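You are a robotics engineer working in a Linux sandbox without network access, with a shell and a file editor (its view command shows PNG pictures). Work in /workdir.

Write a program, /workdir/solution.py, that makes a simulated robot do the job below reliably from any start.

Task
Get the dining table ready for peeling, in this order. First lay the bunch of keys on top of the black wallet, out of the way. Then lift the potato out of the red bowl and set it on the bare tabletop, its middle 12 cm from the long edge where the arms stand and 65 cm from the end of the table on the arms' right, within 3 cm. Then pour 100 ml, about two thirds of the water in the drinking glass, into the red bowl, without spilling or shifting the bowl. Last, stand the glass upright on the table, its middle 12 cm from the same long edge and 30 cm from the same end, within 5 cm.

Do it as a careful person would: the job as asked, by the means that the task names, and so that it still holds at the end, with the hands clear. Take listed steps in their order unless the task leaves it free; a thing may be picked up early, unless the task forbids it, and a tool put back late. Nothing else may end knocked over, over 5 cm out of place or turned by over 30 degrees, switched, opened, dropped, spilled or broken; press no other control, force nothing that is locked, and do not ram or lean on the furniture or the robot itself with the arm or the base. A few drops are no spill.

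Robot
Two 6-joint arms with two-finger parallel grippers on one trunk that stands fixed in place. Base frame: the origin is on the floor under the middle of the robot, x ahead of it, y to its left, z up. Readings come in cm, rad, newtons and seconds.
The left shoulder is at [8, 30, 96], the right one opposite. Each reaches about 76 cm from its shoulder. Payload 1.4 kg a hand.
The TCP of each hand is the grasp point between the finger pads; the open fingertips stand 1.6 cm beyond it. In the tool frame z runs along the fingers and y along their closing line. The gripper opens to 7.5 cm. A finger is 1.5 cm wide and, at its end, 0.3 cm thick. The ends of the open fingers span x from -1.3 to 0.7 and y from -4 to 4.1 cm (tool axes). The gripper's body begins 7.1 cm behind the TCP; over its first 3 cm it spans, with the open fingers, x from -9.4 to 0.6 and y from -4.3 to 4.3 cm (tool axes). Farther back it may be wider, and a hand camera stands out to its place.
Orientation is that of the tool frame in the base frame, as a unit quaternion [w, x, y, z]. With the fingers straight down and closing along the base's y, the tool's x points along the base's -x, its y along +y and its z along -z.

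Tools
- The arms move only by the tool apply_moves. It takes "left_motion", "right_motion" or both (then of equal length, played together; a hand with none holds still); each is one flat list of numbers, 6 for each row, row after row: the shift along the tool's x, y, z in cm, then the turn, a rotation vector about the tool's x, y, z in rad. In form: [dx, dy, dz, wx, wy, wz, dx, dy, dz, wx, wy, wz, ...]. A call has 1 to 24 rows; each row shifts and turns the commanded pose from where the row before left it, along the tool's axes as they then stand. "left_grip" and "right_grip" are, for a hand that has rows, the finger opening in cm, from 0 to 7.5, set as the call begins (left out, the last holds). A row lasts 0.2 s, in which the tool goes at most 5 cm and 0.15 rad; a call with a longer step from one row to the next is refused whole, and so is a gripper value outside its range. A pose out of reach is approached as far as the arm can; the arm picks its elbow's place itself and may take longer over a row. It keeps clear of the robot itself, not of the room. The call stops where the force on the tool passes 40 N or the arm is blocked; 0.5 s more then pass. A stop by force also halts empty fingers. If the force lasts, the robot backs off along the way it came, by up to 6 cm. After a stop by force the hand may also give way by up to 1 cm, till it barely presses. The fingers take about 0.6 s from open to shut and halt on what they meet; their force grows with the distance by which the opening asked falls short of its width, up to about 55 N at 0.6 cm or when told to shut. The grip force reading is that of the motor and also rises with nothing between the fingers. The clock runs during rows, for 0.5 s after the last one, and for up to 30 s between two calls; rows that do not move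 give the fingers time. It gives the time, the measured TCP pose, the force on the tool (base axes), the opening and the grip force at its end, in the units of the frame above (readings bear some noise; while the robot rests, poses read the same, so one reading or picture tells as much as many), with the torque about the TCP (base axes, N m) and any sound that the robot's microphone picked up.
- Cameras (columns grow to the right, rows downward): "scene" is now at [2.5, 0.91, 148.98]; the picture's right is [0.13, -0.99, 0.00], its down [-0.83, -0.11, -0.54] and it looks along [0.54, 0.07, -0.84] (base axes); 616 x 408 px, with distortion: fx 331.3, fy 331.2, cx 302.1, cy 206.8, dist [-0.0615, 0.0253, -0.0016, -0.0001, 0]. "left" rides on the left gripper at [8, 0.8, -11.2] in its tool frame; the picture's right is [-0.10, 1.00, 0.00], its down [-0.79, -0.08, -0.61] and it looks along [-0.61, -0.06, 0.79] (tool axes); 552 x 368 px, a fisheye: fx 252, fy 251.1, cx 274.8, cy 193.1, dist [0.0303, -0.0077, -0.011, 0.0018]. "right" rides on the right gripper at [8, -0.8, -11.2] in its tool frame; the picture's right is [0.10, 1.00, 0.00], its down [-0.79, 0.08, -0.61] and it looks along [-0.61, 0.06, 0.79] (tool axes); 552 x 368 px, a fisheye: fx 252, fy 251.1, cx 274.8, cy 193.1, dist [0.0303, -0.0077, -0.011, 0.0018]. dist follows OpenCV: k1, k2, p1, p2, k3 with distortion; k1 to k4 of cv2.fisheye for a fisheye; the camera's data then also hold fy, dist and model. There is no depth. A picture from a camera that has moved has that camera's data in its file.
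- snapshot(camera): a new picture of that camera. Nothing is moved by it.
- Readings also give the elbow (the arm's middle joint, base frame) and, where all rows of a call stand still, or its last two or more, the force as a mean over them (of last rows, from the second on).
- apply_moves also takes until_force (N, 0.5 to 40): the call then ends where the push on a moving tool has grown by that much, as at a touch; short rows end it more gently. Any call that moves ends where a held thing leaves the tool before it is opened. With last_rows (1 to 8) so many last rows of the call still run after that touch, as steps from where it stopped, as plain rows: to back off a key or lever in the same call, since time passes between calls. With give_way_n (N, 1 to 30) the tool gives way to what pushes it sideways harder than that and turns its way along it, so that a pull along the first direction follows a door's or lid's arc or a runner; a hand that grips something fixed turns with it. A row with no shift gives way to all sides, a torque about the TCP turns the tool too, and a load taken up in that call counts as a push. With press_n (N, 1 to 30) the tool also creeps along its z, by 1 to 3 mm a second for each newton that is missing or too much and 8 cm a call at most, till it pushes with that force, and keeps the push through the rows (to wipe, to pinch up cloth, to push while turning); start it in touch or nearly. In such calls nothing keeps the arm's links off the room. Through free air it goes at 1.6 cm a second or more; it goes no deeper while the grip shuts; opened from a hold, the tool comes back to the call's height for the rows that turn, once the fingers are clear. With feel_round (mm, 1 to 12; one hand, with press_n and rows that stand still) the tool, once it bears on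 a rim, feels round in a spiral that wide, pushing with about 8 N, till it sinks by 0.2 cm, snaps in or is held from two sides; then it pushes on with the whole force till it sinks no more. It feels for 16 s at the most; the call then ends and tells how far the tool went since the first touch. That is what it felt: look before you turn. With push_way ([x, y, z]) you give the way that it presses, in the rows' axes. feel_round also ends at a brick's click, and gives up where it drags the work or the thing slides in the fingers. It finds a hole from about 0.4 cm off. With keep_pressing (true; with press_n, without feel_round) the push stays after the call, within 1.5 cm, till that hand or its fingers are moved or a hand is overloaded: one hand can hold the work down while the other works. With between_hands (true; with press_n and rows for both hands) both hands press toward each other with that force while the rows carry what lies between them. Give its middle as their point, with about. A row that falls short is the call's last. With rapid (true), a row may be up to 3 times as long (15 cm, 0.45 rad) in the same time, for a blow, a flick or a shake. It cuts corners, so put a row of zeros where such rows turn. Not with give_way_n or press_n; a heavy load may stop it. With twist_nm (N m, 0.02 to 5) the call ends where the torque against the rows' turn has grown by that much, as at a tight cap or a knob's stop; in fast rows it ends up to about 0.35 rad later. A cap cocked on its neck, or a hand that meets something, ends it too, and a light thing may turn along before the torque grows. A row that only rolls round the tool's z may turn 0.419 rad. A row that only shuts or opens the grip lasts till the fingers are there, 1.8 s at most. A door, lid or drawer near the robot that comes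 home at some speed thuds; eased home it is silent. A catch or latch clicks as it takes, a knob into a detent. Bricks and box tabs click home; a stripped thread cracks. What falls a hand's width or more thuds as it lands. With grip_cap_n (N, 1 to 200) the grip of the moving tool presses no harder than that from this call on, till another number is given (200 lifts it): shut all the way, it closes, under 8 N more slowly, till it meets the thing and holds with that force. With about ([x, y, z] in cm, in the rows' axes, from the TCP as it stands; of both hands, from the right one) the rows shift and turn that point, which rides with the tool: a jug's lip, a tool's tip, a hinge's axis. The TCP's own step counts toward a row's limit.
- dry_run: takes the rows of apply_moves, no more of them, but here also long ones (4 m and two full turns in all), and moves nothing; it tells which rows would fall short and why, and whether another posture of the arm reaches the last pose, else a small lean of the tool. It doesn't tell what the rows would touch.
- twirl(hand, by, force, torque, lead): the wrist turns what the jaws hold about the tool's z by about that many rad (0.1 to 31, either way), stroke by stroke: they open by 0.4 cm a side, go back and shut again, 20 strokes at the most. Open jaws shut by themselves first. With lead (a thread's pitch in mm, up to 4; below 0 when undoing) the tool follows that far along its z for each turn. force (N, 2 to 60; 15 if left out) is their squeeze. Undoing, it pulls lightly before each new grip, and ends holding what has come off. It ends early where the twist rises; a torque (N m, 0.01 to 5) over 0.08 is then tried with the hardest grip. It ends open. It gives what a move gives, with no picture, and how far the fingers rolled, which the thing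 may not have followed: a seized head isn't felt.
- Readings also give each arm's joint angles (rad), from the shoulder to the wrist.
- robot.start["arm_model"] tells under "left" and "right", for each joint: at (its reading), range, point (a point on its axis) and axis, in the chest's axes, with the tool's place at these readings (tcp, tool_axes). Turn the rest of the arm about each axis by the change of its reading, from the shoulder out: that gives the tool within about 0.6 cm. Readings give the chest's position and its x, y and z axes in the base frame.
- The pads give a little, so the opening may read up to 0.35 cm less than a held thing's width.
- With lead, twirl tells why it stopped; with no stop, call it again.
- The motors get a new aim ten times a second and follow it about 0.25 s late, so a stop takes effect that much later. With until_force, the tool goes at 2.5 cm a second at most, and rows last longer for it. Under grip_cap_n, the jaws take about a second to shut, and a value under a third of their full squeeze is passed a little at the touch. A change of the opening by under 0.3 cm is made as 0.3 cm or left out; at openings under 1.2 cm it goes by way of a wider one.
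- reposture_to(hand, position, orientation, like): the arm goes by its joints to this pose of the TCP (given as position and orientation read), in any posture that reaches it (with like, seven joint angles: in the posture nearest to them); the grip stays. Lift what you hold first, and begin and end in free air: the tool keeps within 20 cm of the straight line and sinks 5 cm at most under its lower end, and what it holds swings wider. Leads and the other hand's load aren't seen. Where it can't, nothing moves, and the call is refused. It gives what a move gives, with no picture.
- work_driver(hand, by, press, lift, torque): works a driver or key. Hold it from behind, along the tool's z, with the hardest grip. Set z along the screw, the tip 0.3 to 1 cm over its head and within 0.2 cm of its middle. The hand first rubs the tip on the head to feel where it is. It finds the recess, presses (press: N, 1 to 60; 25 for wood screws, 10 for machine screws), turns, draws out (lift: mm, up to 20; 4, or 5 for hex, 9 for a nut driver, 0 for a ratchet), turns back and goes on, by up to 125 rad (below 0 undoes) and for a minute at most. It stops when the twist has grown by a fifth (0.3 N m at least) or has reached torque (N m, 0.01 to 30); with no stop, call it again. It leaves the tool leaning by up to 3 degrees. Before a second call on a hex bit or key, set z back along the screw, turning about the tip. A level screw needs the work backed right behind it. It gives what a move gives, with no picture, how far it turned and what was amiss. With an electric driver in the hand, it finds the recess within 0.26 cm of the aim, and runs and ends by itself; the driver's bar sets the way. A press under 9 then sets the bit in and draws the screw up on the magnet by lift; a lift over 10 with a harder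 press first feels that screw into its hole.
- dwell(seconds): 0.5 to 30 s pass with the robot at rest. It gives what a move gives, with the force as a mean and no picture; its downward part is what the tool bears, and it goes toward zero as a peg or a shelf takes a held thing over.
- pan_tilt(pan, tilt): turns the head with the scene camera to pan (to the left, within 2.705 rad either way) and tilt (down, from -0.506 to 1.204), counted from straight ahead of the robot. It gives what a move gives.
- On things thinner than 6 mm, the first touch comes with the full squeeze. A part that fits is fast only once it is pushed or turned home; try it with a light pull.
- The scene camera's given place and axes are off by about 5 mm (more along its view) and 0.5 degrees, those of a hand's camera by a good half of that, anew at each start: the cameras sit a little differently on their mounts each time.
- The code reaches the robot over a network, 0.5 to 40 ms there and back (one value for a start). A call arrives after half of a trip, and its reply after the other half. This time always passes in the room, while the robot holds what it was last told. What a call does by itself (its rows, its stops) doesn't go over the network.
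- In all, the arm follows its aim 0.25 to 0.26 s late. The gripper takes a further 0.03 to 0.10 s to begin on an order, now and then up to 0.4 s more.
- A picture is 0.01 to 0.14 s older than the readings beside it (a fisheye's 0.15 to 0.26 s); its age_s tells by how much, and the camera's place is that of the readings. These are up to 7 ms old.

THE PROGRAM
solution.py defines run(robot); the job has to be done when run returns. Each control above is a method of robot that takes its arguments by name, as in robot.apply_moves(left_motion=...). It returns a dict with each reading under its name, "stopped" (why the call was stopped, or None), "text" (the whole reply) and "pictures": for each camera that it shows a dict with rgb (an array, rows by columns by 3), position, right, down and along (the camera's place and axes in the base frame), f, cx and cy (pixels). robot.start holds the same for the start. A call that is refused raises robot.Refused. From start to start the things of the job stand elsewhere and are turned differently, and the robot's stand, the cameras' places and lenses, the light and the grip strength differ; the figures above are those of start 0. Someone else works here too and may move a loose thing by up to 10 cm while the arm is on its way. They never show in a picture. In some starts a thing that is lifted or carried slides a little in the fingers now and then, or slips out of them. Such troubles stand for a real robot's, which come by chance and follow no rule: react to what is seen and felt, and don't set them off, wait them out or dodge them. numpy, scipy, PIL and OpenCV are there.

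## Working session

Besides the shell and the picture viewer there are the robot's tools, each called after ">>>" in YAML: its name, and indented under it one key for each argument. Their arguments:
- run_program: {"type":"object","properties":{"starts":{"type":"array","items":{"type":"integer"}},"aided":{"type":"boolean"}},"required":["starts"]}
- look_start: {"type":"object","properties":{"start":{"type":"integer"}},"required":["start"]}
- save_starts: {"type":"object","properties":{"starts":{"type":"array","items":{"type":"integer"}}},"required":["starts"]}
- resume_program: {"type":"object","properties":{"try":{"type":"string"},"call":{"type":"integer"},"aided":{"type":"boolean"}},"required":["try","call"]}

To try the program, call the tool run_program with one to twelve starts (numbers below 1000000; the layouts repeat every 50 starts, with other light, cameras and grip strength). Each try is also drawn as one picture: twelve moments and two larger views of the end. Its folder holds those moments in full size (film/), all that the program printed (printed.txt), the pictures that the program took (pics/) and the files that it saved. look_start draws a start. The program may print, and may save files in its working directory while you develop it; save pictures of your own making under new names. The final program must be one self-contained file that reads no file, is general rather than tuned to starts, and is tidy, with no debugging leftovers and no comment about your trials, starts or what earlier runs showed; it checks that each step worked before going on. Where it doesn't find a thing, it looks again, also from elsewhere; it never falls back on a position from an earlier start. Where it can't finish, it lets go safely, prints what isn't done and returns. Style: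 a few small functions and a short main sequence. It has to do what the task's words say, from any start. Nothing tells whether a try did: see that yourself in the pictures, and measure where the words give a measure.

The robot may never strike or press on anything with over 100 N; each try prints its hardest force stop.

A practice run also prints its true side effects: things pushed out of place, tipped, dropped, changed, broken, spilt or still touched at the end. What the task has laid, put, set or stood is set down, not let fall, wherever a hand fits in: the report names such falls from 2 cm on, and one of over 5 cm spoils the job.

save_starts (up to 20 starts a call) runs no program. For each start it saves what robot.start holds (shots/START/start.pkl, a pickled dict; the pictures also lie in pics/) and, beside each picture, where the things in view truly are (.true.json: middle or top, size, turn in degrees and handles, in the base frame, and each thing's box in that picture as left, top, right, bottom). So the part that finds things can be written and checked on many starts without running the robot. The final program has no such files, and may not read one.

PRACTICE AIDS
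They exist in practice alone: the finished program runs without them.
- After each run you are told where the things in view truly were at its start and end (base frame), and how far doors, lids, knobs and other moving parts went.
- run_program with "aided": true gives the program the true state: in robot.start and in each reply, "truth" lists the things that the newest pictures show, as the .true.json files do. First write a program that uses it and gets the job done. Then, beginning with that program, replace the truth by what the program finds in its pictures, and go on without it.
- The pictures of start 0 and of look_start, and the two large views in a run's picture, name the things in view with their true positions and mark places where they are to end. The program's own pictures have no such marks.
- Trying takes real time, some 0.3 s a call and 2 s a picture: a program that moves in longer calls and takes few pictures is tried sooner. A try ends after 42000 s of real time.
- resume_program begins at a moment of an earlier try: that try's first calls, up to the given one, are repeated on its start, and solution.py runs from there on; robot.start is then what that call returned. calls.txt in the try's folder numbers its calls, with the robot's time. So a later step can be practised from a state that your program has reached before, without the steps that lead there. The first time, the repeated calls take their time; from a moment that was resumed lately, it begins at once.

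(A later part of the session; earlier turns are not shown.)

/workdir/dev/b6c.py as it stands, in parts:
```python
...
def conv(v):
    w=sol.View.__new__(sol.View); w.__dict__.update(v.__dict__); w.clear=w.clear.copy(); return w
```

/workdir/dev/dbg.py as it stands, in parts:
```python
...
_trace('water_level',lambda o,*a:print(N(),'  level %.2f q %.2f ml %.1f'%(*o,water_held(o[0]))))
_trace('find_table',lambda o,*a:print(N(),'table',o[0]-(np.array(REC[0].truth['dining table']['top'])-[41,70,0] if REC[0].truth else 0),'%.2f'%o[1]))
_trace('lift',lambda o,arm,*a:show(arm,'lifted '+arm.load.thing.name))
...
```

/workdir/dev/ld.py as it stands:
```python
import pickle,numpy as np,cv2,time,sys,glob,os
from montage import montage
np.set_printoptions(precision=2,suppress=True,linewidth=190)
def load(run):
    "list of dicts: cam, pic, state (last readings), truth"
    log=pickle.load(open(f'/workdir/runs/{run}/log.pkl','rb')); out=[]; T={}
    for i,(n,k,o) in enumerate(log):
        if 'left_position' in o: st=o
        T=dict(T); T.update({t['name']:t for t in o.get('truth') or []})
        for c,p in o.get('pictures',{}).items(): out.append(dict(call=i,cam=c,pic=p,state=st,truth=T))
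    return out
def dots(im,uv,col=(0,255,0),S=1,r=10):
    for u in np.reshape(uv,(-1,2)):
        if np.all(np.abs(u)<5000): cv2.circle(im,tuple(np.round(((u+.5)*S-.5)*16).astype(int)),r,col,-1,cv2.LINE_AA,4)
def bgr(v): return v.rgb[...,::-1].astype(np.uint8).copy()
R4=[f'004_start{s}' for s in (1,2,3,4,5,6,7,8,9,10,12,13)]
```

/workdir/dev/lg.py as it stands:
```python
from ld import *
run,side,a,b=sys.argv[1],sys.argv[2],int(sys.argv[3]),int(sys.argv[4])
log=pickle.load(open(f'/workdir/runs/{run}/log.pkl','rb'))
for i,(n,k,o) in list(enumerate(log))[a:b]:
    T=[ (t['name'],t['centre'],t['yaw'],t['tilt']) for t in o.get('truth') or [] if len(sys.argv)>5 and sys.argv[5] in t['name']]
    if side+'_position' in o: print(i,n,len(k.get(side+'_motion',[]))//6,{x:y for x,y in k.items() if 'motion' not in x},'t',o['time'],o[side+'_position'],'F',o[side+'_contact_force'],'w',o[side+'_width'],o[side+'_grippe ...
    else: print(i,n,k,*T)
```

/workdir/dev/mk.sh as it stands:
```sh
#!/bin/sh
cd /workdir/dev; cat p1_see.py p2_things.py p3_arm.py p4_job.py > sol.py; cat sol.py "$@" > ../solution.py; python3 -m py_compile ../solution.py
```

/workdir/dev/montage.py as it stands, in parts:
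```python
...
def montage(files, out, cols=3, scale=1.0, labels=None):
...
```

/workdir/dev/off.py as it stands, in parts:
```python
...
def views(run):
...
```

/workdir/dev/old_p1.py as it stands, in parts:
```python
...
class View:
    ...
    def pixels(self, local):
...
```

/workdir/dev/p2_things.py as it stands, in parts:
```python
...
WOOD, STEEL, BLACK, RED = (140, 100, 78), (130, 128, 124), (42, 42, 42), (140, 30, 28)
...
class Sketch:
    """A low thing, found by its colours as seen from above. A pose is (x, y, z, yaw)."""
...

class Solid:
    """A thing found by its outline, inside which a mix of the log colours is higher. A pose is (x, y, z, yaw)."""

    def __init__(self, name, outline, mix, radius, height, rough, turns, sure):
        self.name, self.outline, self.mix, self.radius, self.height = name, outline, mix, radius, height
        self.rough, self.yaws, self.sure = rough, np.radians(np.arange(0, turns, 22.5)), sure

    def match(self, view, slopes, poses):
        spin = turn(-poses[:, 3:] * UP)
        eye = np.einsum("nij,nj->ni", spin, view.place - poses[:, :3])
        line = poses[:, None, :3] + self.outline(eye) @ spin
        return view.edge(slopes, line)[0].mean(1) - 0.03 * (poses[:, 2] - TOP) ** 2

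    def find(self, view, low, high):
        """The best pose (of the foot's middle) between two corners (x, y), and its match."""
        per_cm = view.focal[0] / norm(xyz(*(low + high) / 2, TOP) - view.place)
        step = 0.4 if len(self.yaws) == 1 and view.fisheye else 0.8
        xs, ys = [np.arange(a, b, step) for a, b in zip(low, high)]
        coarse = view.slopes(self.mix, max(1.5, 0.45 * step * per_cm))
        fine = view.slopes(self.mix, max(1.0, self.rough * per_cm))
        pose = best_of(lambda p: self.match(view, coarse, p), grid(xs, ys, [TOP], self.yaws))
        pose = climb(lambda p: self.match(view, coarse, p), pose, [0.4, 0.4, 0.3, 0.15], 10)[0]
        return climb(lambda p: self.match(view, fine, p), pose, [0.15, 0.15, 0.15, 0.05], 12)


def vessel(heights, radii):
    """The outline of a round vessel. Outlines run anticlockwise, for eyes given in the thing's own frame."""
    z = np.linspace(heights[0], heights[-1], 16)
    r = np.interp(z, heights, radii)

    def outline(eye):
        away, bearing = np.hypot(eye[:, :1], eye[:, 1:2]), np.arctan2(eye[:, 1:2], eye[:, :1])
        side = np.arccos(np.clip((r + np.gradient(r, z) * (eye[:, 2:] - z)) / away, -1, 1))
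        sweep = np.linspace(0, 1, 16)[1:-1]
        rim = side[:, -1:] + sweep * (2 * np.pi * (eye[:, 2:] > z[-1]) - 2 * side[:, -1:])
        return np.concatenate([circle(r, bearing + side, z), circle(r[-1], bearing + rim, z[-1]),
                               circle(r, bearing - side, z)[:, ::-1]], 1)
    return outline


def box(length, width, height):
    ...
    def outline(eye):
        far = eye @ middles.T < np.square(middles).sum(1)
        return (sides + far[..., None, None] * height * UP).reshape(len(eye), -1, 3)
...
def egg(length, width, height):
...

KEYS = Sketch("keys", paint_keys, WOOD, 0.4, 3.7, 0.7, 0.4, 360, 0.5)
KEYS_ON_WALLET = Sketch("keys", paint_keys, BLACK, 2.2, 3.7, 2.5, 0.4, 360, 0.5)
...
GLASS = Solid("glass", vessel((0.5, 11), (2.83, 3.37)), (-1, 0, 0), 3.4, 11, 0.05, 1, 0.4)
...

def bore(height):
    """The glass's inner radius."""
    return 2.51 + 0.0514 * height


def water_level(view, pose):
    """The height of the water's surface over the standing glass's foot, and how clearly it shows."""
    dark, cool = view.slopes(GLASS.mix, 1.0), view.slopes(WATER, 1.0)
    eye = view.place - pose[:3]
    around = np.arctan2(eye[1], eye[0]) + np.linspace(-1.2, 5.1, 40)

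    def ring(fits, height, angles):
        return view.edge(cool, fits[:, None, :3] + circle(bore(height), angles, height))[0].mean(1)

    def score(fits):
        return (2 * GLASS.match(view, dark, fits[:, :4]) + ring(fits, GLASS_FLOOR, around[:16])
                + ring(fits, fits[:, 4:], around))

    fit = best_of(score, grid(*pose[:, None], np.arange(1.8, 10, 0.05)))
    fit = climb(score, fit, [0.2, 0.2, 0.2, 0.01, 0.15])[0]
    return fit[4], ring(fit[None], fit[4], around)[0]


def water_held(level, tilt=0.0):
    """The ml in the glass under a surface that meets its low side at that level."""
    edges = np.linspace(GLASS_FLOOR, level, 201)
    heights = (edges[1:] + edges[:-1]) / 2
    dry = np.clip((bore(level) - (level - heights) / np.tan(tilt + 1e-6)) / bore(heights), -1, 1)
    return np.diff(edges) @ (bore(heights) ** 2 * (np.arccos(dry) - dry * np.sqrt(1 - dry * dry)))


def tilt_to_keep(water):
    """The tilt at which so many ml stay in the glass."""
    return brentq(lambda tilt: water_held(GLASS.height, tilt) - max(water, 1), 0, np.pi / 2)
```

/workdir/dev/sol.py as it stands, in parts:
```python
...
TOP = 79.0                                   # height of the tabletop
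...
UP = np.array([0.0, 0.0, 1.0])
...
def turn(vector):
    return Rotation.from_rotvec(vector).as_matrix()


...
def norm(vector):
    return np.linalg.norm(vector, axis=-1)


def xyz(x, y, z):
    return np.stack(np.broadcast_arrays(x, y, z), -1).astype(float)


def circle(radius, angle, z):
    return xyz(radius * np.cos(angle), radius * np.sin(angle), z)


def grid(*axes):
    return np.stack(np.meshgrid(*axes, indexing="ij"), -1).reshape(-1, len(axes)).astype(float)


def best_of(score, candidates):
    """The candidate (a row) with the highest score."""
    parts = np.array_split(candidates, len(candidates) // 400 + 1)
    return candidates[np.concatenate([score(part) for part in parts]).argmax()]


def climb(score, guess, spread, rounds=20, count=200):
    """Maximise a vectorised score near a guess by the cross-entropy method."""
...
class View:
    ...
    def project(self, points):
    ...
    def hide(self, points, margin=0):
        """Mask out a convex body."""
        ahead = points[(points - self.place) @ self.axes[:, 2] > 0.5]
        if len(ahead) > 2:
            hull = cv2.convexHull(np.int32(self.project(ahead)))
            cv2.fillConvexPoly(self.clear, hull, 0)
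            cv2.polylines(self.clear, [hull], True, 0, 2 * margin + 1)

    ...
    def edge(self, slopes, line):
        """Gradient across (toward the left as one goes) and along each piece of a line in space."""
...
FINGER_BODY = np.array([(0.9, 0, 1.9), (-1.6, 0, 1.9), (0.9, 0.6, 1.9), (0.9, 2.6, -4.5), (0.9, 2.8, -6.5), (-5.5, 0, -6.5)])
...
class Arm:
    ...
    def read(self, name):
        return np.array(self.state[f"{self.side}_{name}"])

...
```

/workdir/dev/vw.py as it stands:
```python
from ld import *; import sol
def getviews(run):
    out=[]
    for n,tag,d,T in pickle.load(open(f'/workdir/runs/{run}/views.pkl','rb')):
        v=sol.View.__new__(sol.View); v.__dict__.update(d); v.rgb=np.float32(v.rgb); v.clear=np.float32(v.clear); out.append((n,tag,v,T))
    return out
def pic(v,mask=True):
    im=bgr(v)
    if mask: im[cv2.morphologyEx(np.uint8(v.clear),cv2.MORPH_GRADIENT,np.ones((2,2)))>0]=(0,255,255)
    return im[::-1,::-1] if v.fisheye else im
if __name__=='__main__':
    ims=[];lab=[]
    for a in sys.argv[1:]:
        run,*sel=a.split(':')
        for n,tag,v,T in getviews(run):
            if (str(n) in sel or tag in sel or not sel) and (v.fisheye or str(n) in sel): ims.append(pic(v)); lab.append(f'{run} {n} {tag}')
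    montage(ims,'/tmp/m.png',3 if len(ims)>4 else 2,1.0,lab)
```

View /tmp/m.png

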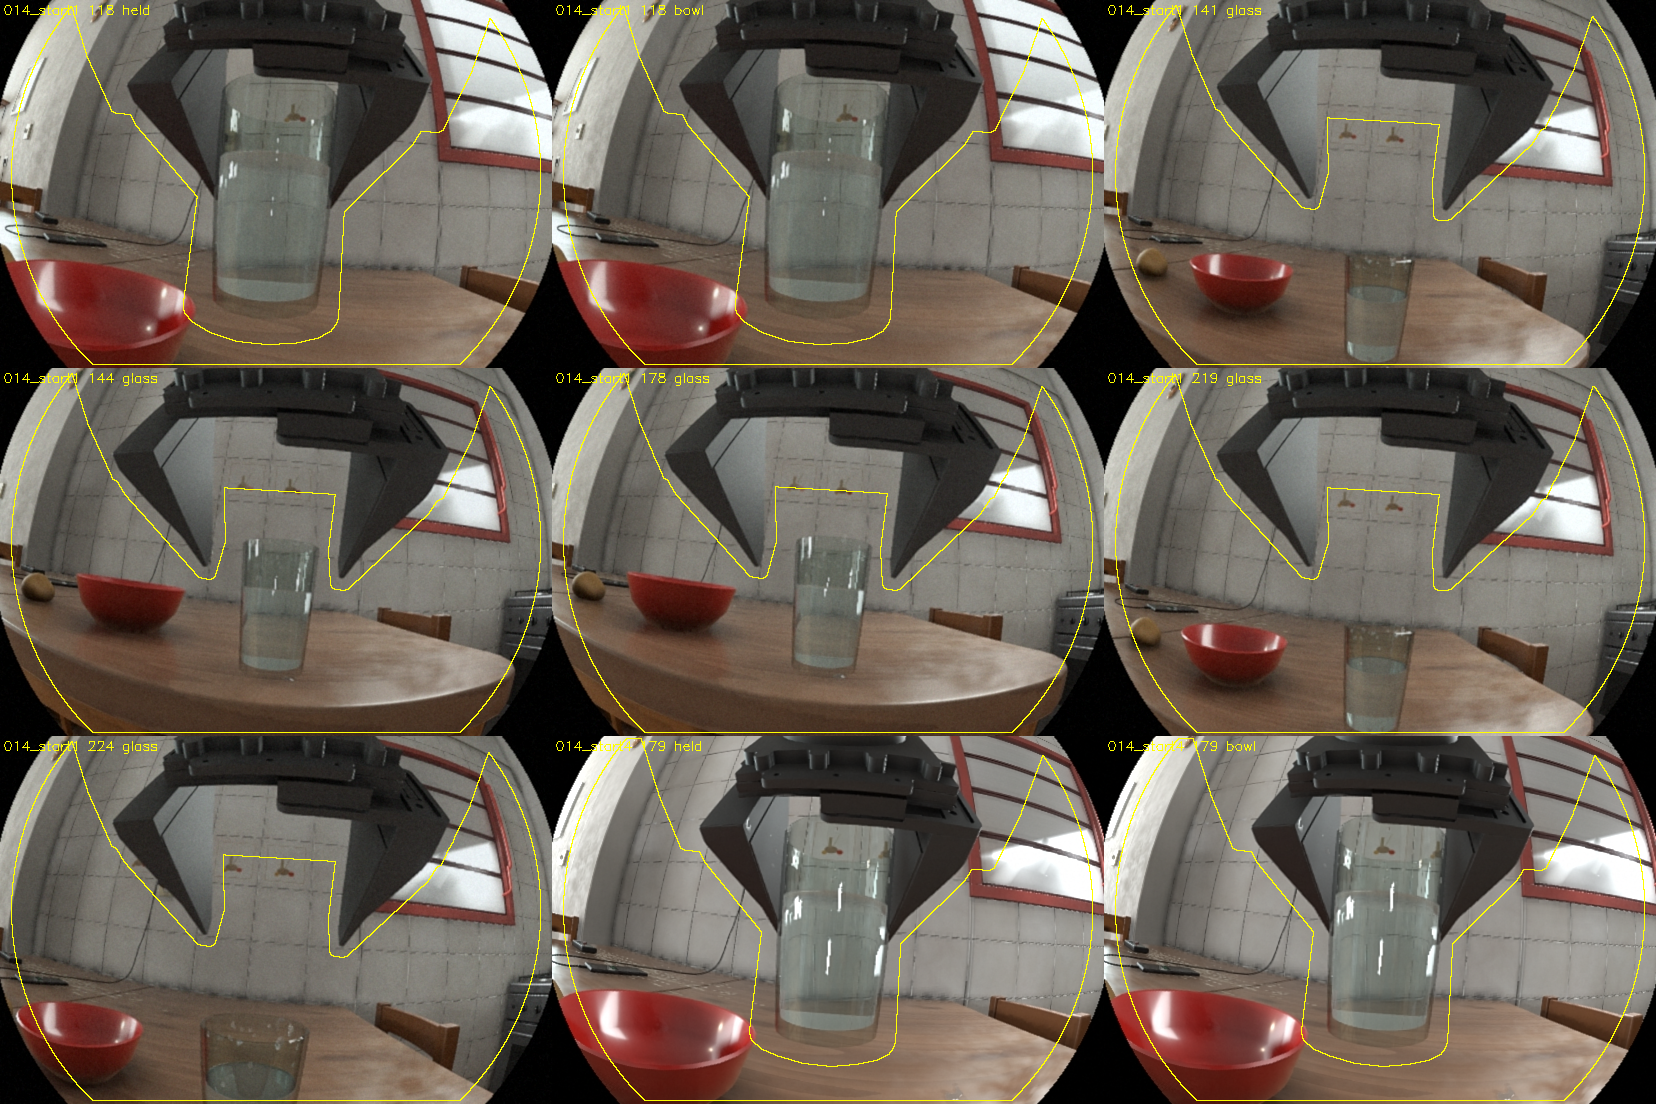

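```bash
cd /workdir/dev; python3 lg.py 014_start4 right 129 141 glass;  python3 lg.py 014_start4 right 92 104 glass; python3 lg.py 014_start4 right 62 80 potato;  python3 vw.py 014_start4:103:144 | true
```

```text
129 snapshot {'camera': 'right'} ('glass', [54.5, -43.2, 84.5], -159.0, 0)
130 apply_moves 2 {} t 200.4 [49.56, -41.76, 84.29] F [-5.1, 2.9, 3.5] w 7.45 0.1  ('glass', [54.5, -43.2, 84.5], -159.0, 0)
131 apply_moves 2 {} t 201.3 [49.6, -41.74, 84.27] F [0.9, -0.9, -1.6] w 7.45 0.1  ('glass', [54.5, -43.2, 84.5], -159.0, 0)
132 apply_moves 2 {} t 202.3 [49.78, -41.43, 84.74] F [3.9, -1.0, -2.1] w 7.45 0.1  ('glass', [54.5, -43.2, 84.5], -159.0, 0)
133 apply_moves 2 {} t 203.2 [49.22, -41.57, 84.29] F [0.5, 0.0, 2.7] w 7.45 0.1  ('glass', [54.5, -43.2, 84.5], -159.0, 0)
134 apply_moves 6 {} t 204.9 [55.02, -43.18, 84.48] F [-3.9, 1.6, 2.5] w 7.45 0.0  ('glass', [54.5, -43.2, 84.5], -159.0, 0)
135 apply_moves 5 {'grip_cap_n': 35, 'right_grip': 0.0} t 207.0 [55.01, -43.22, 84.48] F [-3.2, 1.4, 1.5] w 6.3 33.0  ('glass', [54.5, -43.2, 84.5], -160.0, 0)
136 apply_moves 3 {} t 208.1 [54.01, -42.89, 84.75] F [2.2, -0.4, -4.4] w 6.3 33.1  ('glass', [53.5, -42.9, 84.6], -159.0, 3)
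137 apply_moves 3 {} t 209.3 [54.26, -43.07, 85.38] F [-0.4, 1.0, -7.1] w 6.26 32.7  ('glass', [53.7, -43.1, 85.2], -160.0, 2)
138 apply_moves 2 {} t 210.7 [55.86, -43.68, 87.94] F [6.4, -0.8, -6.3] w 6.37 34.6  ('glass', [54.1, -43.4, 84.6], -163.0, 1)
139 apply_moves 2 {} t 211.7 [55.83, -43.45, 87.82] F [2.2, -1.3, -0.4] w 6.37 35.1  ('glass', [54.0, -43.4, 84.6], -163.0, 1)
140 apply_moves 5 {} t 213.2 [54.45, -42.81, 89.27] F [-0.4, -1.4, -6.9] w 6.37 35.3  ('glass', [52.3, -42.7, 86.0], -163.0, 6)
92 snapshot {'camera': 'right'} ('glass', [53.8, -43.0, 84.5], -154.0, 0)
93 apply_moves 2 {} t 148.3 [49.03, -41.43, 84.45] F [-4.9, 1.8, 2.4] w 7.49 0.1  ('glass', [53.8, -43.0, 84.5], -154.0, 0)
94 apply_moves 2 {} t 149.3 [48.91, -41.35, 84.36] F [1.6, -0.2, 2.0] w 7.49 0.0  ('glass', [53.8, -43.0, 84.5], -154.0, 0)
95 apply_moves 6 {} t 151.0 [54.33, -42.84, 84.39] F [-3.8, 0.5, 0.9] w 7.49 0.1  ('glass', [53.8, -43.0, 84.5], -154.0, 0)
96 apply_moves 5 {'grip_cap_n': 35, 'right_grip': 0.0} t 153.1 [54.33, -42.87, 84.4] F [-3.2, 0.1, 1.1] w 6.41 34.1  ('glass', [53.8, -43.0, 84.5], -154.0, 0)
97 apply_moves 3 {} t 154.2 [53.44, -42.62, 84.61] F [-2.7, 0.4, -4.4] w 6.41 33.7  ('glass', [53.0, -42.8, 84.6], -153.0, 2)
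98 apply_moves 3 {} t 155.4 [53.64, -42.66, 85.64] F [-0.2, -0.7, -6.5] w 6.41 34.0  ('glass', [53.2, -42.7, 85.6], -153.0, 1)
99 apply_moves 2 {} t 156.3 [54.09, -43.01, 86.2] F [-3.2, 0.2, -5.1] w 6.41 34.2  ('glass', [53.6, -43.0, 86.2], -154.0, 0)
100 apply_moves 6 {} t 158.0 [53.54, -42.9, 91.58] F [0.8, -0.2, -7.1] w 6.41 33.9  ('glass', [53.1, -42.9, 91.5], -154.0, 0)
101 apply_moves 11 {} t 160.7 [61.78, -29.17, 92.26] F [-7.8, -0.5, -3.1] w 6.26 31.6  ('glass', [61.5, -29.4, 92.2], -141.0, 3)
102 dwell 0 {'seconds': 0.5} t 161.7 [61.79, -29.16, 92.27] F [-5.1, -0.8, -2.7] w 6.26 31.0  ('glass', [61.5, -29.4, 92.2], -141.0, 3)
103 snapshot {'camera': 'right'} ('glass', [61.5, -29.4, 92.2], -141.0, 3)
62 dwell 0 {'seconds': 0.5} t 100.3 [53.19, -18.61, 92.62] F [-1.0, -0.5, 1.2] w 7.49 0.1  ('potato', [61.0, -18.0, 81.7], 180.0, 0)
63 snapshot {'camera': 'right'} ('potato', [61.0, -18.0, 81.7], 180.0, 0)
64 apply_moves 4 {} t 101.9 [57.48, -17.51, 85.15] F [-4.6, -0.3, 2.0] w 7.49 0.0  ('potato', [61.0, -18.0, 81.7], 180.0, 0)
65 apply_moves 6 {} t 103.6 [61.54, -17.84, 82.02] F [-5.8, -1.6, 1.9] w 7.49 0.0  ('potato', [61.0, -18.0, 81.7], 180.0, 0)
66 apply_moves 2 {} t 104.5 [61.67, -17.52, 82.07] F [6.4, 1.1, 0.9] w 7.49 0.0  ('potato', [61.0, -18.0, 81.7], 180.0, 0)
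67 apply_moves 2 {} t 105.5 [61.58, -17.85, 81.96] F [6.8, 1.3, 0.9] w 7.49 0.0  ('potato', [61.0, -17.9, 81.7], -179.0, 0)
68 apply_moves 2 {} t 106.4 [61.18, -17.68, 81.91] F [0.0, -0.4, 0.0] w 7.49 0.1  ('potato', [61.0, -17.8, 81.7], -178.0, 0)
69 apply_moves 5 {'grip_cap_n': 25, 'right_grip': 0.0} t 109.1 [60.67, -17.85, 81.49] F [-3.9, -1.0, 1.6] w 5.54 20.5  ('potato', [61.0, -17.9, 81.7], -177.0, 0)
70 apply_moves 7 {} t 111.1 [59.25, -18.12, 86.01] F [-2.2, -1.5, -5.6] w 5.54 20.8  ('potato', [59.5, -18.2, 86.0], -177.0, 3)
71 apply_moves 3 {} t 112.3 [60.62, -18.03, 88.1] F [-5.1, -1.7, -3.1] w 5.54 19.9  ('potato', [60.8, -17.9, 88.2], -177.0, 1)
72 apply_moves 11 {} t 115.1 [57.87, -1.06, 88.78] F [-0.3, -0.1, -2.3] w 5.54 20.4  ('potato', [58.1, -0.7, 88.7], -147.0, 2)
73 apply_moves 7 {} t 117.2 [57.8, -0.87, 82.37] F [-7.7, -3.1, 0.1] w 5.54 20.7  ('potato', [58.0, -0.5, 82.4], -146.0, 2)
74 apply_moves 2 {} t 118.1 [57.68, -1.09, 81.99] F [-2.6, -2.7, 0.2] w 5.54 20.8  ('potato', [57.8, -0.5, 82.0], -146.0, 1)
75 apply_moves 3 {} t 119.3 [58.01, -0.66, 81.17] F [4.5, 2.6, 1.3] w 5.54 20.3  ('potato', [58.3, -0.3, 81.2], -146.0, 0)
76 apply_moves 2 {} t 120.2 [58.01, -0.72, 81.23] F [1.9, 0.5, -2.6] w 5.54 20.6  ('potato', [58.3, -0.3, 81.2], -146.0, 0)
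77 apply_moves 5 {'right_grip': 7.5} t 121.9 [58.02, -0.7, 81.27] F [-0.1, 0.3, -2.1] w 7.49 0.1  ('potato', [58.3, -0.4, 81.2], -146.0, 0)
78 apply_moves 7 {} t 123.8 [55.7, -2.08, 87.16] F [4.7, 1.9, -0.5] w 7.49 0.0  ('potato', [58.3, -0.4, 81.2], -146.0, 0)
79 apply_moves 2 {'right_grip': 7.5} t 124.7 [55.7, -2.08, 87.15] F [4.1, 1.9, -0.5] w 7.49 0.0  ('potato', [58.3, -0.4, 81.2], -146.0, 0)
```

```bash
cd /workdir/dev; cat > t3.py <<'E'
from vw import *; from sol import *
ims=[]
H=[(v,T) for r in ('014_start1','014_start4') for n,tag,v,T in getviews(r) if tag=='held']
for v,T in (H[0],H[3],H[4]):
    L=np.log(v.rgb+15); c=np.array(T['glass']['centre']); foot=c-[0,0,5.5]
    e=(v.place-foot)[None]; print(e, v.hand[0]-foot)
    for k,im in enumerate((bgr(v),np.uint8(np.clip(128+500*(L@[-1,.5,.5]),0,255)),np.uint8(np.clip(128+1000*(L@[-.5,1,-.5]),0,255)),bgr(v))):
        if im.ndim==2: im=cv2.cvtColor(im,cv2.COLOR_GRAY2BGR)
        if k==3: dots(im,v.project(foot+GLASS.outline(e))); a=np.linspace(0,6.3,40); dots(im,v.project(foot+circle(bore(.85),a,.85)),(0,0,255)); dots(im,v.project(foot+circle(bore(7.3),a,7.3)),(255,0,0))
        ims.append(cv2.resize(im[0:310,175:375][::-1,::-1],None,fx=1.5,fy=1.5,interpolation=cv2.INTER_CUBIC))
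montage(ims,'/tmp/m.png',4,1.0)
E
python3 t3.py
```

```text
[[-13.04  -2.54   4.28]] [-0.31  0.3   6.47]
[[-13.63  -1.19   3.96]] [-0.03  0.36  6.42]
[[-11.95  -0.75   7.29]] [1.7  0.62 9.67]
```

View /tmp/m.png

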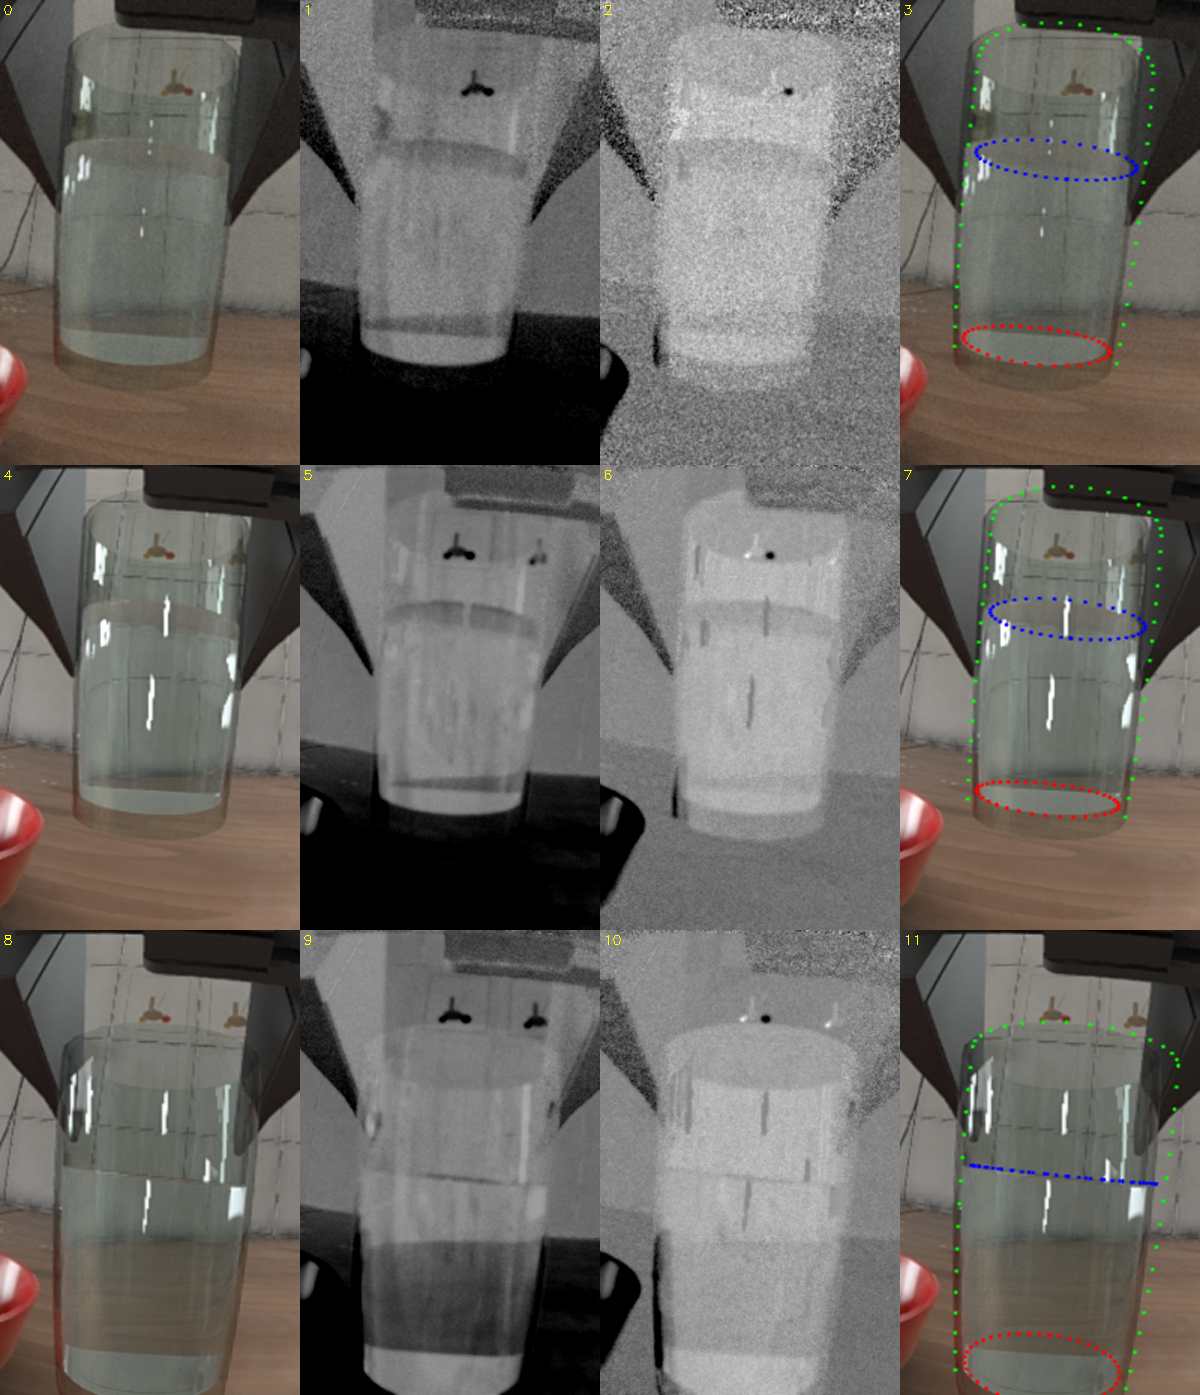

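```bash
cd /workdir/dev; python3 - <<'E'
s=open('p2_things.py').read()
a=s.index('class Solid:'); b=s.index('def vessel(')
s=s[:a]+'''class Solid:
    """A thing found by its cues: lines inside which a mix of the log colours is higher. A pose is (x, y, z, yaw)."""

    def __init__(self, name, cues, radius, height, rough, turns, sure):
        self.name, self.cues, self.radius, self.height = name, cues, radius, height
        self.rough, self.yaws, self.sure = rough, np.radians(np.arange(0, turns, 22.5)), sure

    def matcher(self, view, sigma):
        """A function that scores feet and axes of the thing against a view, blurred by so many pixels."""
        slopes = [view.slopes(mix, sigma) for mix, _ in self.cues]

        def match(feet, axes):
            eye = np.einsum("nji,nj->ni", axes, view.place - feet)
            lines = {line: feet[:, None] + line(eye) @ axes.transpose(0, 2, 1) for _, line in self.cues}
            return np.mean([view.edge(slope, lines[line])[0].mean(1)
                            for slope, (_, line) in zip(slopes, self.cues)], 0)
        return match

    def standing(self, view, sigma):
        """A function that scores poses on the table."""
        match = self.matcher(view, sigma)
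        return lambda poses: match(poses[:, :3], turn(poses[:, 3:4] * UP)) - 0.03 * (poses[:, 2] - TOP) ** 2

    def find(self, view, low, high):
        """The best pose (of the foot's middle) between two corners (x, y), and its score."""
        per_cm = view.focal[0] / norm(xyz(*(low + high) / 2, TOP) - view.place)
        step = 0.4 if len(self.yaws) == 1 and view.fisheye else 0.8
        xs, ys = [np.arange(a, b, step) for a, b in zip(low, high)]
        coarse = self.standing(view, max(1.5, 0.45 * step * per_cm))
        pose = climb(coarse, best_of(coarse, grid(xs, ys, [TOP], self.yaws)), [0.4, 0.4, 0.3, 0.15], 10)[0]
        return climb(self.standing(view, max(1.0, self.rough * per_cm)), pose, [0.15, 0.15, 0.15, 0.05], 12)


'''+s[b:]
a=s.index('KEYS = Sketch('); b=s.index('def water_held(')
s=s[:a]+'''def bore(height):
    """The glass's inner radius."""
    return 2.51 + 0.0514 * height


def water_floor(eye):
    """The near edge of the water's underside."""
    return circle(bore(GLASS_FLOOR), np.arctan2(eye[:, 1:2], eye[:, :1]) + np.linspace(-1.2, 1.2, 16), GLASS_FLOOR)


GLASS_FLOOR, GLASS_WALL = 0.85, vessel((0.3, 11), (2.82, 3.37))
WATER = (-1, 0.5, 0.5)                       # the colour mix that water raises

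KEYS = Sketch("keys", paint_keys, WOOD, 0.4, 3.7, 0.7, 0.4, 360, 0.5)
KEYS_ON_WALLET = Sketch("keys", paint_keys, BLACK, 2.2, 3.7, 2.5, 0.4, 360, 0.5)
WALLET = Solid("wallet", [((-1.5, 0, 1), box(11, 9.2, 1.8))], 6.5, 1.8, 0.18, 180, 0.38)
POTATO = Solid("potato", [((-1, 2, -1), egg(8.2, 5.5, 4.4))], 4.2, 4.9, 0.15, 180, 0.5)
BOWL = Solid("bowl", [((1, -0.6, -0.4), vessel((1.5, 3, 4.5, 5.9), (5.5, 6.35, 7.05, 7.48)))], 7.5, 5.9, 0.07, 1, 0.55)
GLASS = Solid("glass", [((-1, 0, 0), GLASS_WALL), ((-1, 1.5, -0.5), GLASS_WALL), (WATER, water_floor)],
              3.4, 11, 0.08, 1, 0.4)


# ---------------------------------------------------------------- the water

def water_level(view, pose):
    """The height of the water's surface over the standing glass's foot, and how clearly it shows."""
    glass, slopes = GLASS.standing(view, 1.0), view.slopes(WATER, 1.0)

    def surface(fits):
        ring = circle(bore(fits[:, 4:]), np.linspace(0, 2 * np.pi, 40), fits[:, 4:])
        return view.edge(slopes, fits[:, None, :3] + ring)[0].mean(1)

    fit = best_of(surface, grid(*pose[:, None], np.arange(1.8, 10, 0.05)))
    fit = climb(lambda fits: 3 * glass(fits) + surface(fits), fit, [0.2, 0.2, 0.2, 0.01, 0.15])[0]
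    return fit[4], surface(fit[None])[0]


'''+s[b:]
open('p2_things.py','w').write(s)
E
./mk.sh dbg.py; cat > t4.py <<'E'
from vw import *; from off import views; from b6c import conv; from sol import *
sets={'head':[],'high':[],'mid':[],'low':[],'held':[],'run':[]}
for r in R4:
    P=views(r)
    for k,i in (('head',6),('high',19),('mid',20),('low',21)): sets[k].append((conv(P[i]['view']),P[i]['truth']))
for r in ('014_start1','014_start4'):
    for n,tag,v,T in getviews(r):
        if tag=='glass': sets['run'].append((v,T))
cues=[((-1,0,0),GLASS_WALL),((-1,1,0),GLASS_WALL),((-1,1.5,-.5),GLASS_WALL),((-1,2,-1),GLASS_WALL),((-1.3,2,-1),GLASS_WALL),(WATER,water_floor)]
for k,V in sets.items():
    for v,T in V:
        c=np.array(T['glass']['centre']); lo=np.array(T['dining table']['top'][:2])-[40,69]
        p,q=GLASS.find(v,np.maximum(lo,c[:2]-12.9),c[:2]+13)
        s=1 if k=='head' else 1.5
        parts=[climb(Solid('',[cu],0,0,0,1,0).standing(v,s),p,[.05,.05,.05,.01],5)[1] for cu in cues]
        print(k,p[:3]-[*c[:2],79],'q %.2f'%q,np.array(parts), 'ml %.1f'%water_held(water_level(v,p)[0]) if k in('high','mid') else '')
E
python3 t4.py
```

```text
head [-0.55 -0.28 -0.13] q 0.49 [0.7  0.31 0.27 0.32 0.58 0.55] 
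head [-0.93  0.23 -0.12] q 0.57 [0.71 0.47 0.49 0.49 0.69 0.53] 
head [ 1.54  0.3  -0.36] q 0.40 [0.69 0.38 0.4  0.46 0.69 0.3 ] 
head [ 0.44 -0.2  -0.23] q 0.51 [0.75 0.37 0.51 0.57 0.75 0.34] 
head [ 0.96 -2.19 -0.18] q 0.35 [0.64 0.27 0.28 0.36 0.58 0.45] 
head [ 0.27  0.95 -0.11] q 0.47 [0.71 0.4  0.45 0.46 0.66 0.27] 
head [ 1.   -0.54 -0.05] q 0.39 [0.39 0.4  0.51 0.45 0.46 0.38] 
head [-0.84  0.6  -0.16] q 0.52 [0.72 0.36 0.38 0.41 0.66 0.47] 
head [ 0.57 -0.25 -0.09] q 0.57 [0.69 0.48 0.52 0.55 0.72 0.54] 
head [-0.04  0.22 -0.07] q 0.66 [0.69 0.5  0.55 0.58 0.72 0.78] 
head [ 1.22 -0.21 -0.02] q 0.56 [0.61 0.4  0.39 0.38 0.55 0.69] 
head [-0.65 -0.03 -0.09] q 0.53 [0.74 0.37 0.53 0.59 0.75 0.36] 
high [-0.63  0.06  0.22] q 0.49 [0.54 0.32 0.29 0.21 0.45 0.85] ml 150.4
high [ 0.3  -0.42 -0.05] q 0.58 [0.6  0.51 0.48 0.44 0.6  0.85] ml 150.0
high [ 0.38 -0.57 -0.36] q 0.62 [0.62 0.55 0.61 0.62 0.71 0.84] ml 147.7
high [ 0.28 -0.56 -0.06] q 0.61 [0.61 0.43 0.56 0.62 0.7  0.81] ml 149.5
high [ 0.59 -0.58 -0.52] q 0.49 [0.56 0.39 0.39 0.35 0.52 0.76] ml 151.0
high [ 0.45 -0.82 -0.29] q 0.41 [0.59 0.47 0.56 0.57 0.66 0.28] ml 145.9
high [ 0.24 -0.5  -0.1 ] q 0.46 [0.53 0.43 0.53 0.54 0.6  0.49] ml 146.6
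high [-0.15 -0.64  0.1 ] q 0.55 [0.57 0.38 0.44 0.47 0.6  0.84] ml 149.7
high [-0.1  -0.05 -0.35] q 0.60 [0.55 0.54 0.57 0.54 0.63 0.87] ml 148.3
high [ 0.2  -0.24  0.04] q 0.65 [0.56 0.55 0.62 0.6  0.67 0.88] ml 148.2
high [ 0.14 -0.1   0.23] q 0.53 [0.53 0.45 0.42 0.36 0.51 0.84] ml 148.2
high [ 0.74 -0.61 -0.4 ] q 0.40 [0.53 0.27 0.37 0.44 0.55 0.49] ml 149.0
mid [-0.05 -0.   -0.35] q 0.51 [0.58 0.43 0.41 0.36 0.44 0.85] ml 155.8
mid [ 0.82 -0.34 -0.41] q 0.59 [0.6  0.54 0.52 0.47 0.6  0.86] ml 156.5
mid [ 0.67 -0.77 -0.53] q 0.67 [0.64 0.62 0.67 0.66 0.72 0.88] ml 152.9
mid [ 0.76 -0.45 -0.34] q 0.66 [0.64 0.55 0.63 0.65 0.71 0.86] ml 155.5
mid [ 1.19 -0.6  -0.75] q 0.54 [0.59 0.48 0.46 0.39 0.56 0.79] ml 155.6
mid [ 0.37 -0.83 -0.34] q 0.56 [0.66 0.57 0.63 0.61 0.71 0.61] ml 150.9
mid [-0.09 -0.17 -0.02] q 0.57 [0.62 0.54 0.57 0.52 0.66 0.75] ml 148.8
mid [ 0.3  -0.8  -0.32] q 0.57 [0.6  0.51 0.54 0.5  0.62 0.86] ml 156.3
mid [-0.32 -0.02 -0.28] q 0.63 [0.66 0.53 0.59 0.54 0.68 0.88] ml 146.8
mid [ 0.23 -0.11  0.02] q 0.62 [0.6  0.58 0.61 0.58 0.67 0.88] ml 147.5
mid [ 0.96  0.03 -0.39] q 0.55 [0.57 0.49 0.47 0.41 0.54 0.83] ml 157.3
mid [ 1.19 -0.74 -0.62] q 0.51 [0.64 0.47 0.5  0.48 0.64 0.62] ml 155.8
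low [-0.79 -0.04  0.03] q 0.50 [0.56 0.34 0.31 0.28 0.45 0.83] 
low [ 0.16 -0.27 -0.01] q 0.54 [0.58 0.46 0.47 0.41 0.56 0.84] 
low [ 0.3  -0.68 -0.24] q 0.59 [0.5  0.51 0.55 0.55 0.6  0.86] 
low [ 0.1  -0.32  0.09] q 0.64 [0.61 0.58 0.64 0.63 0.68 0.85] 
low [ 0.57 -0.44 -0.3 ] q 0.49 [0.54 0.43 0.41 0.34 0.49 0.77] 
low [ 0.2  -0.41 -0.2 ] q 0.59 [0.61 0.57 0.58 0.55 0.66 0.8 ] 
low [-0.28 -0.18 -0.04] q 0.61 [0.6  0.57 0.59 0.53 0.65 0.85] 
low [-0.38 -0.66  0.07] q 0.56 [0.52 0.4  0.44 0.44 0.56 0.85] 
low [-0.13 -0.1  -0.36] q 0.60 [0.6  0.56 0.57 0.53 0.62 0.87] 
low [ 0.17 -0.2  -0.03] q 0.62 [0.59 0.6  0.62 0.59 0.65 0.88] 
low [-0.    0.05  0.15] q 0.53 [0.55 0.47 0.42 0.36 0.52 0.83] 
low [ 0.57 -0.42 -0.07] q 0.56 [0.63 0.52 0.53 0.49 0.63 0.76] 
run [-0.27  0.    0.11] q 0.49 [0.6  0.29 0.24 0.2  0.44 0.86] 
run [10.43 -2.19  0.12] q 0.22 [0.32 0.18 0.14 0.12 0.28 0.36] 
run [ 4.77 -0.74  0.15] q 0.22 [0.41 0.26 0.25 0.19 0.32 0.33] 
run [13.54 -2.17 -0.3 ] q 0.24 [0.31 0.22 0.19 0.15 0.25 0.46] 
run [-0.43  0.08  0.16] q 0.51 [0.59 0.28 0.25 0.2  0.46 0.87] 
run [-0.26 -0.19 -0.05] q 0.51 [0.54 0.33 0.32 0.31 0.46 0.83] 
run [-0.2   0.08  0.01] q 0.50 [0.59 0.3  0.3  0.26 0.47 0.87] 
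run [-0.29 -0.22 -0.04] q 0.51 [0.55 0.34 0.38 0.35 0.48 0.83] 
run [-0.51  0.04  0.21] q 0.50 [0.6  0.25 0.25 0.2  0.46 0.87] 
run [-0.34 -0.03 -0.04] q 0.51 [0.54 0.33 0.41 0.33 0.48 0.83] 
run [-0.21  0.15 -0.06] q 0.46 [0.49 0.26 0.25 0.2  0.42 0.84] 
run [-0.27 -0.18 -0.08] q 0.52 [0.54 0.33 0.34 0.32 0.49 0.83] 
run [-0.15 -0.01  0.09] q 0.50 [0.6  0.27 0.25 0.23 0.51 0.84] 
run [10.08 -1.99  0.13] q 0.24 [0.3  0.1  0.08 0.07 0.23 0.44] 
run [ 0.3  -0.12 -0.15] q 0.65 [0.68 0.46 0.58 0.63 0.72 0.86] 
run [ 0.09  0.02 -0.16] q 0.65 [0.6  0.58 0.64 0.63 0.67 0.84] 
run [ 0.31 -0.04 -0.24] q 0.63 [0.67 0.46 0.58 0.62 0.71 0.85] 
run [ 0.14  0.03 -0.19] q 0.63 [0.59 0.59 0.64 0.64 0.66 0.83] 
run [ 0.18 -0.01 -0.19] q 0.58 [0.59 0.42 0.53 0.59 0.64 0.84] 
run [ 0.08  0.03 -0.21] q 0.61 [0.56 0.54 0.6  0.59 0.62 0.84] 
run [ 0.18  0.06 -0.21] q 0.59 [0.61 0.42 0.53 0.58 0.66 0.84] 
run [ 0.1   0.05 -0.24] q 0.62 [0.57 0.56 0.62 0.61 0.64 0.84] 
run [ 0.08 -0.22 -0.19] q 0.59 [0.6  0.43 0.54 0.58 0.66 0.85] 
run [ 0.06  0.03 -0.25] q 0.63 [0.58 0.55 0.61 0.61 0.65 0.85] 
```

```bash
cd /workdir/dev; sed -i 's/((-1, 1.5, -0.5), GLASS_WALL)/((-1.3, 2, -1), GLASS_WALL)/; s/3.4, 11, 0.08, 1, 0.4)/3.4, 11, 0.08, 1, 0.36)/' p2_things.py; ./mk.sh dbg.py; cat > t5.py <<'E'
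from vw import *; from sol import *
ims=[]
H=[(v,T) for r in ('014_start1','014_start4') for n,tag,v,T in getviews(r) if tag=='held']
def fit_held(view,foot,axes):
    def posed(f): return foot+f[:,:3]@axes.T, axes@turn(xyz(f[:,3],f[:,4],0))
    def scorer(sigma):
        match=GLASS.matcher(view,sigma)
        return lambda f: match(*posed(f))-np.square(f/[12,3,30,1,1]).sum(1)
    coarse,fine=scorer(3.5),scorer(1.5)
    f=best_of(coarse,grid(np.arange(-3,3,.5),[0],np.arange(-5,1.5,.25),[0],[0]))
    f=climb(coarse,f,[.5,.2,.3,.03,.06])[0]
    f,q=climb(fine,f,[.2,.1,.1,.015,.03])
    return f,q,*[a[0] for a in posed(f[None])]
for v,T in H:
    p,A=v.hand; c=np.array(T['glass']['centre'])
    for mode in (0,1):
        v.clear[:]=0; v.clear[3:-3,3:-3]=1
        if mode==0:
            for side in (1,-1): v.hide(p+((FINGER_BODY+[0,3-.15,0])*[1,side,1])@A.T,3)
        v.hide(p+grid([1.0, -9.4], [-6.3, -3, 0, 3, 6.3], [-5.4, -8, -11])@A.T,3)
        f,q,foot,ax=fit_held(v,p+A@v.load[0],A@v.load[1])
        print(mode,f[:3],np.degrees(f[3:]),'q %.2f'%q,'err',foot+5.5*ax[:,2]-c,'lean',np.degrees(ax[:2,2]),'true tilt',T['glass']['tilt'],'in hand %.1f'%np.degrees(ax[:,2]@A[:,1]))
    im=bgr(v); e=(ax.T@(v.place-foot))[None]; dots(im,v.project(foot+GLASS_WALL(e)@ax.T)); dots(im,v.project(foot+water_floor(e)@ax.T),(0,0,255))
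    ims.append(cv2.resize(im[0:310,175:375][::-1,::-1],None,fx=1.5,fy=1.5,interpolation=cv2.INTER_CUBIC))
montage(ims,'/tmp/m.png',4,1.0)
E
python3 t5.py
```

```text
0 [ 0.63 -0.08 -0.08] [-0.01 -0.56] q 0.37 err [ 0.11  0.26 -0.08] lean [-0.38  0.95] true tilt 2 in hand 0.0
1 [ 0.54 -0.12 -0.01] [-0.9  -0.93] q 0.43 err [-0.02  0.28 -0.01] lean [-0.88  1.78] true tilt 2 in hand 0.9
0 [ 0.12 -0.02 -0.22] [ 0.44 -0.57] q 0.38 err [ 0.04  0.16 -0.07] lean [-0.81  0.19] true tilt 1 in hand -0.2
1 [ 0.07 -0.05 -0.18] [ 0.09 -0.9 ] q 0.42 err [-0.04  0.15 -0.03] lean [-1.18  0.49] true tilt 1 in hand 0.1
0 [ 0.51 -0.07 -0.18] [ 0.13 -1.1 ] q 0.37 err [ 0.13  0.15 -0.05] lean [-0.92  0.78] true tilt 2 in hand -0.0
1 [ 0.61 -0.09 -0.16] [-0.29 -3.01] q 0.43 err [ 0.05  0.16 -0.03] lean [-2.87  0.93] true tilt 2 in hand 0.4
0 [ 0.44 -0.24 -0.19] [-0.34 -0.64] q 0.39 err [ 0.23  0.13 -0.01] lean [-0.75  1.64] true tilt 3 in hand 0.2
1 [ 0.46 -0.28 -0.2 ] [-1.24 -0.62] q 0.46 err [ 0.24  0.18 -0.03] lean [-0.79  2.53] true tilt 3 in hand 1.1
0 [-0.84  0.13  1.17] [-1.3   1.69] q 0.23 err [0.84 0.88 4.49] lean [1.55 2.84] true tilt 4 in hand 1.7
1 [-1.67 -0.28 -3.27] [-0.63  3.59] q 0.35 err [0.23 0.26 0.06] lean [3.48 2.28] true tilt 4 in hand 1.0
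0 [ 0.24 -0.11 -0.18] [ 0.04 -0.17] q 0.40 err [ 0.18  0.14 -0.1 ] lean [0.19 1.24] true tilt 2 in hand -0.1
1 [ 0.23 -0.13 -0.2 ] [-0.59  0.07] q 0.45 err [ 0.19  0.18 -0.11] lean [0.39 1.88] true tilt 2 in hand 0.5
0 [ 0.28 -0.13 -0.26] [ 0.56 -0.18] q 0.39 err [ 0.28  0.23 -0.06] lean [0.04 1.02] true tilt 2 in hand 0.2
1 [ 0.27 -0.15 -0.28] [0.04 0.72] q 0.45 err [ 0.35  0.27 -0.08] lean [0.91 1.59] true tilt 2 in hand 0.7
0 [ 0.25 -0.05 -0.3 ] [ 0.37 -0.82] q 0.40 err [ 0.17  0.17 -0.04] lean [-0.35  0.74] true tilt 2 in hand -0.3
1 [ 0.25 -0.08 -0.35] [-0.17  0.65] q 0.45 err [ 0.31  0.21 -0.1 ] lean [1.08 1.37] true tilt 2 in hand 0.3
```

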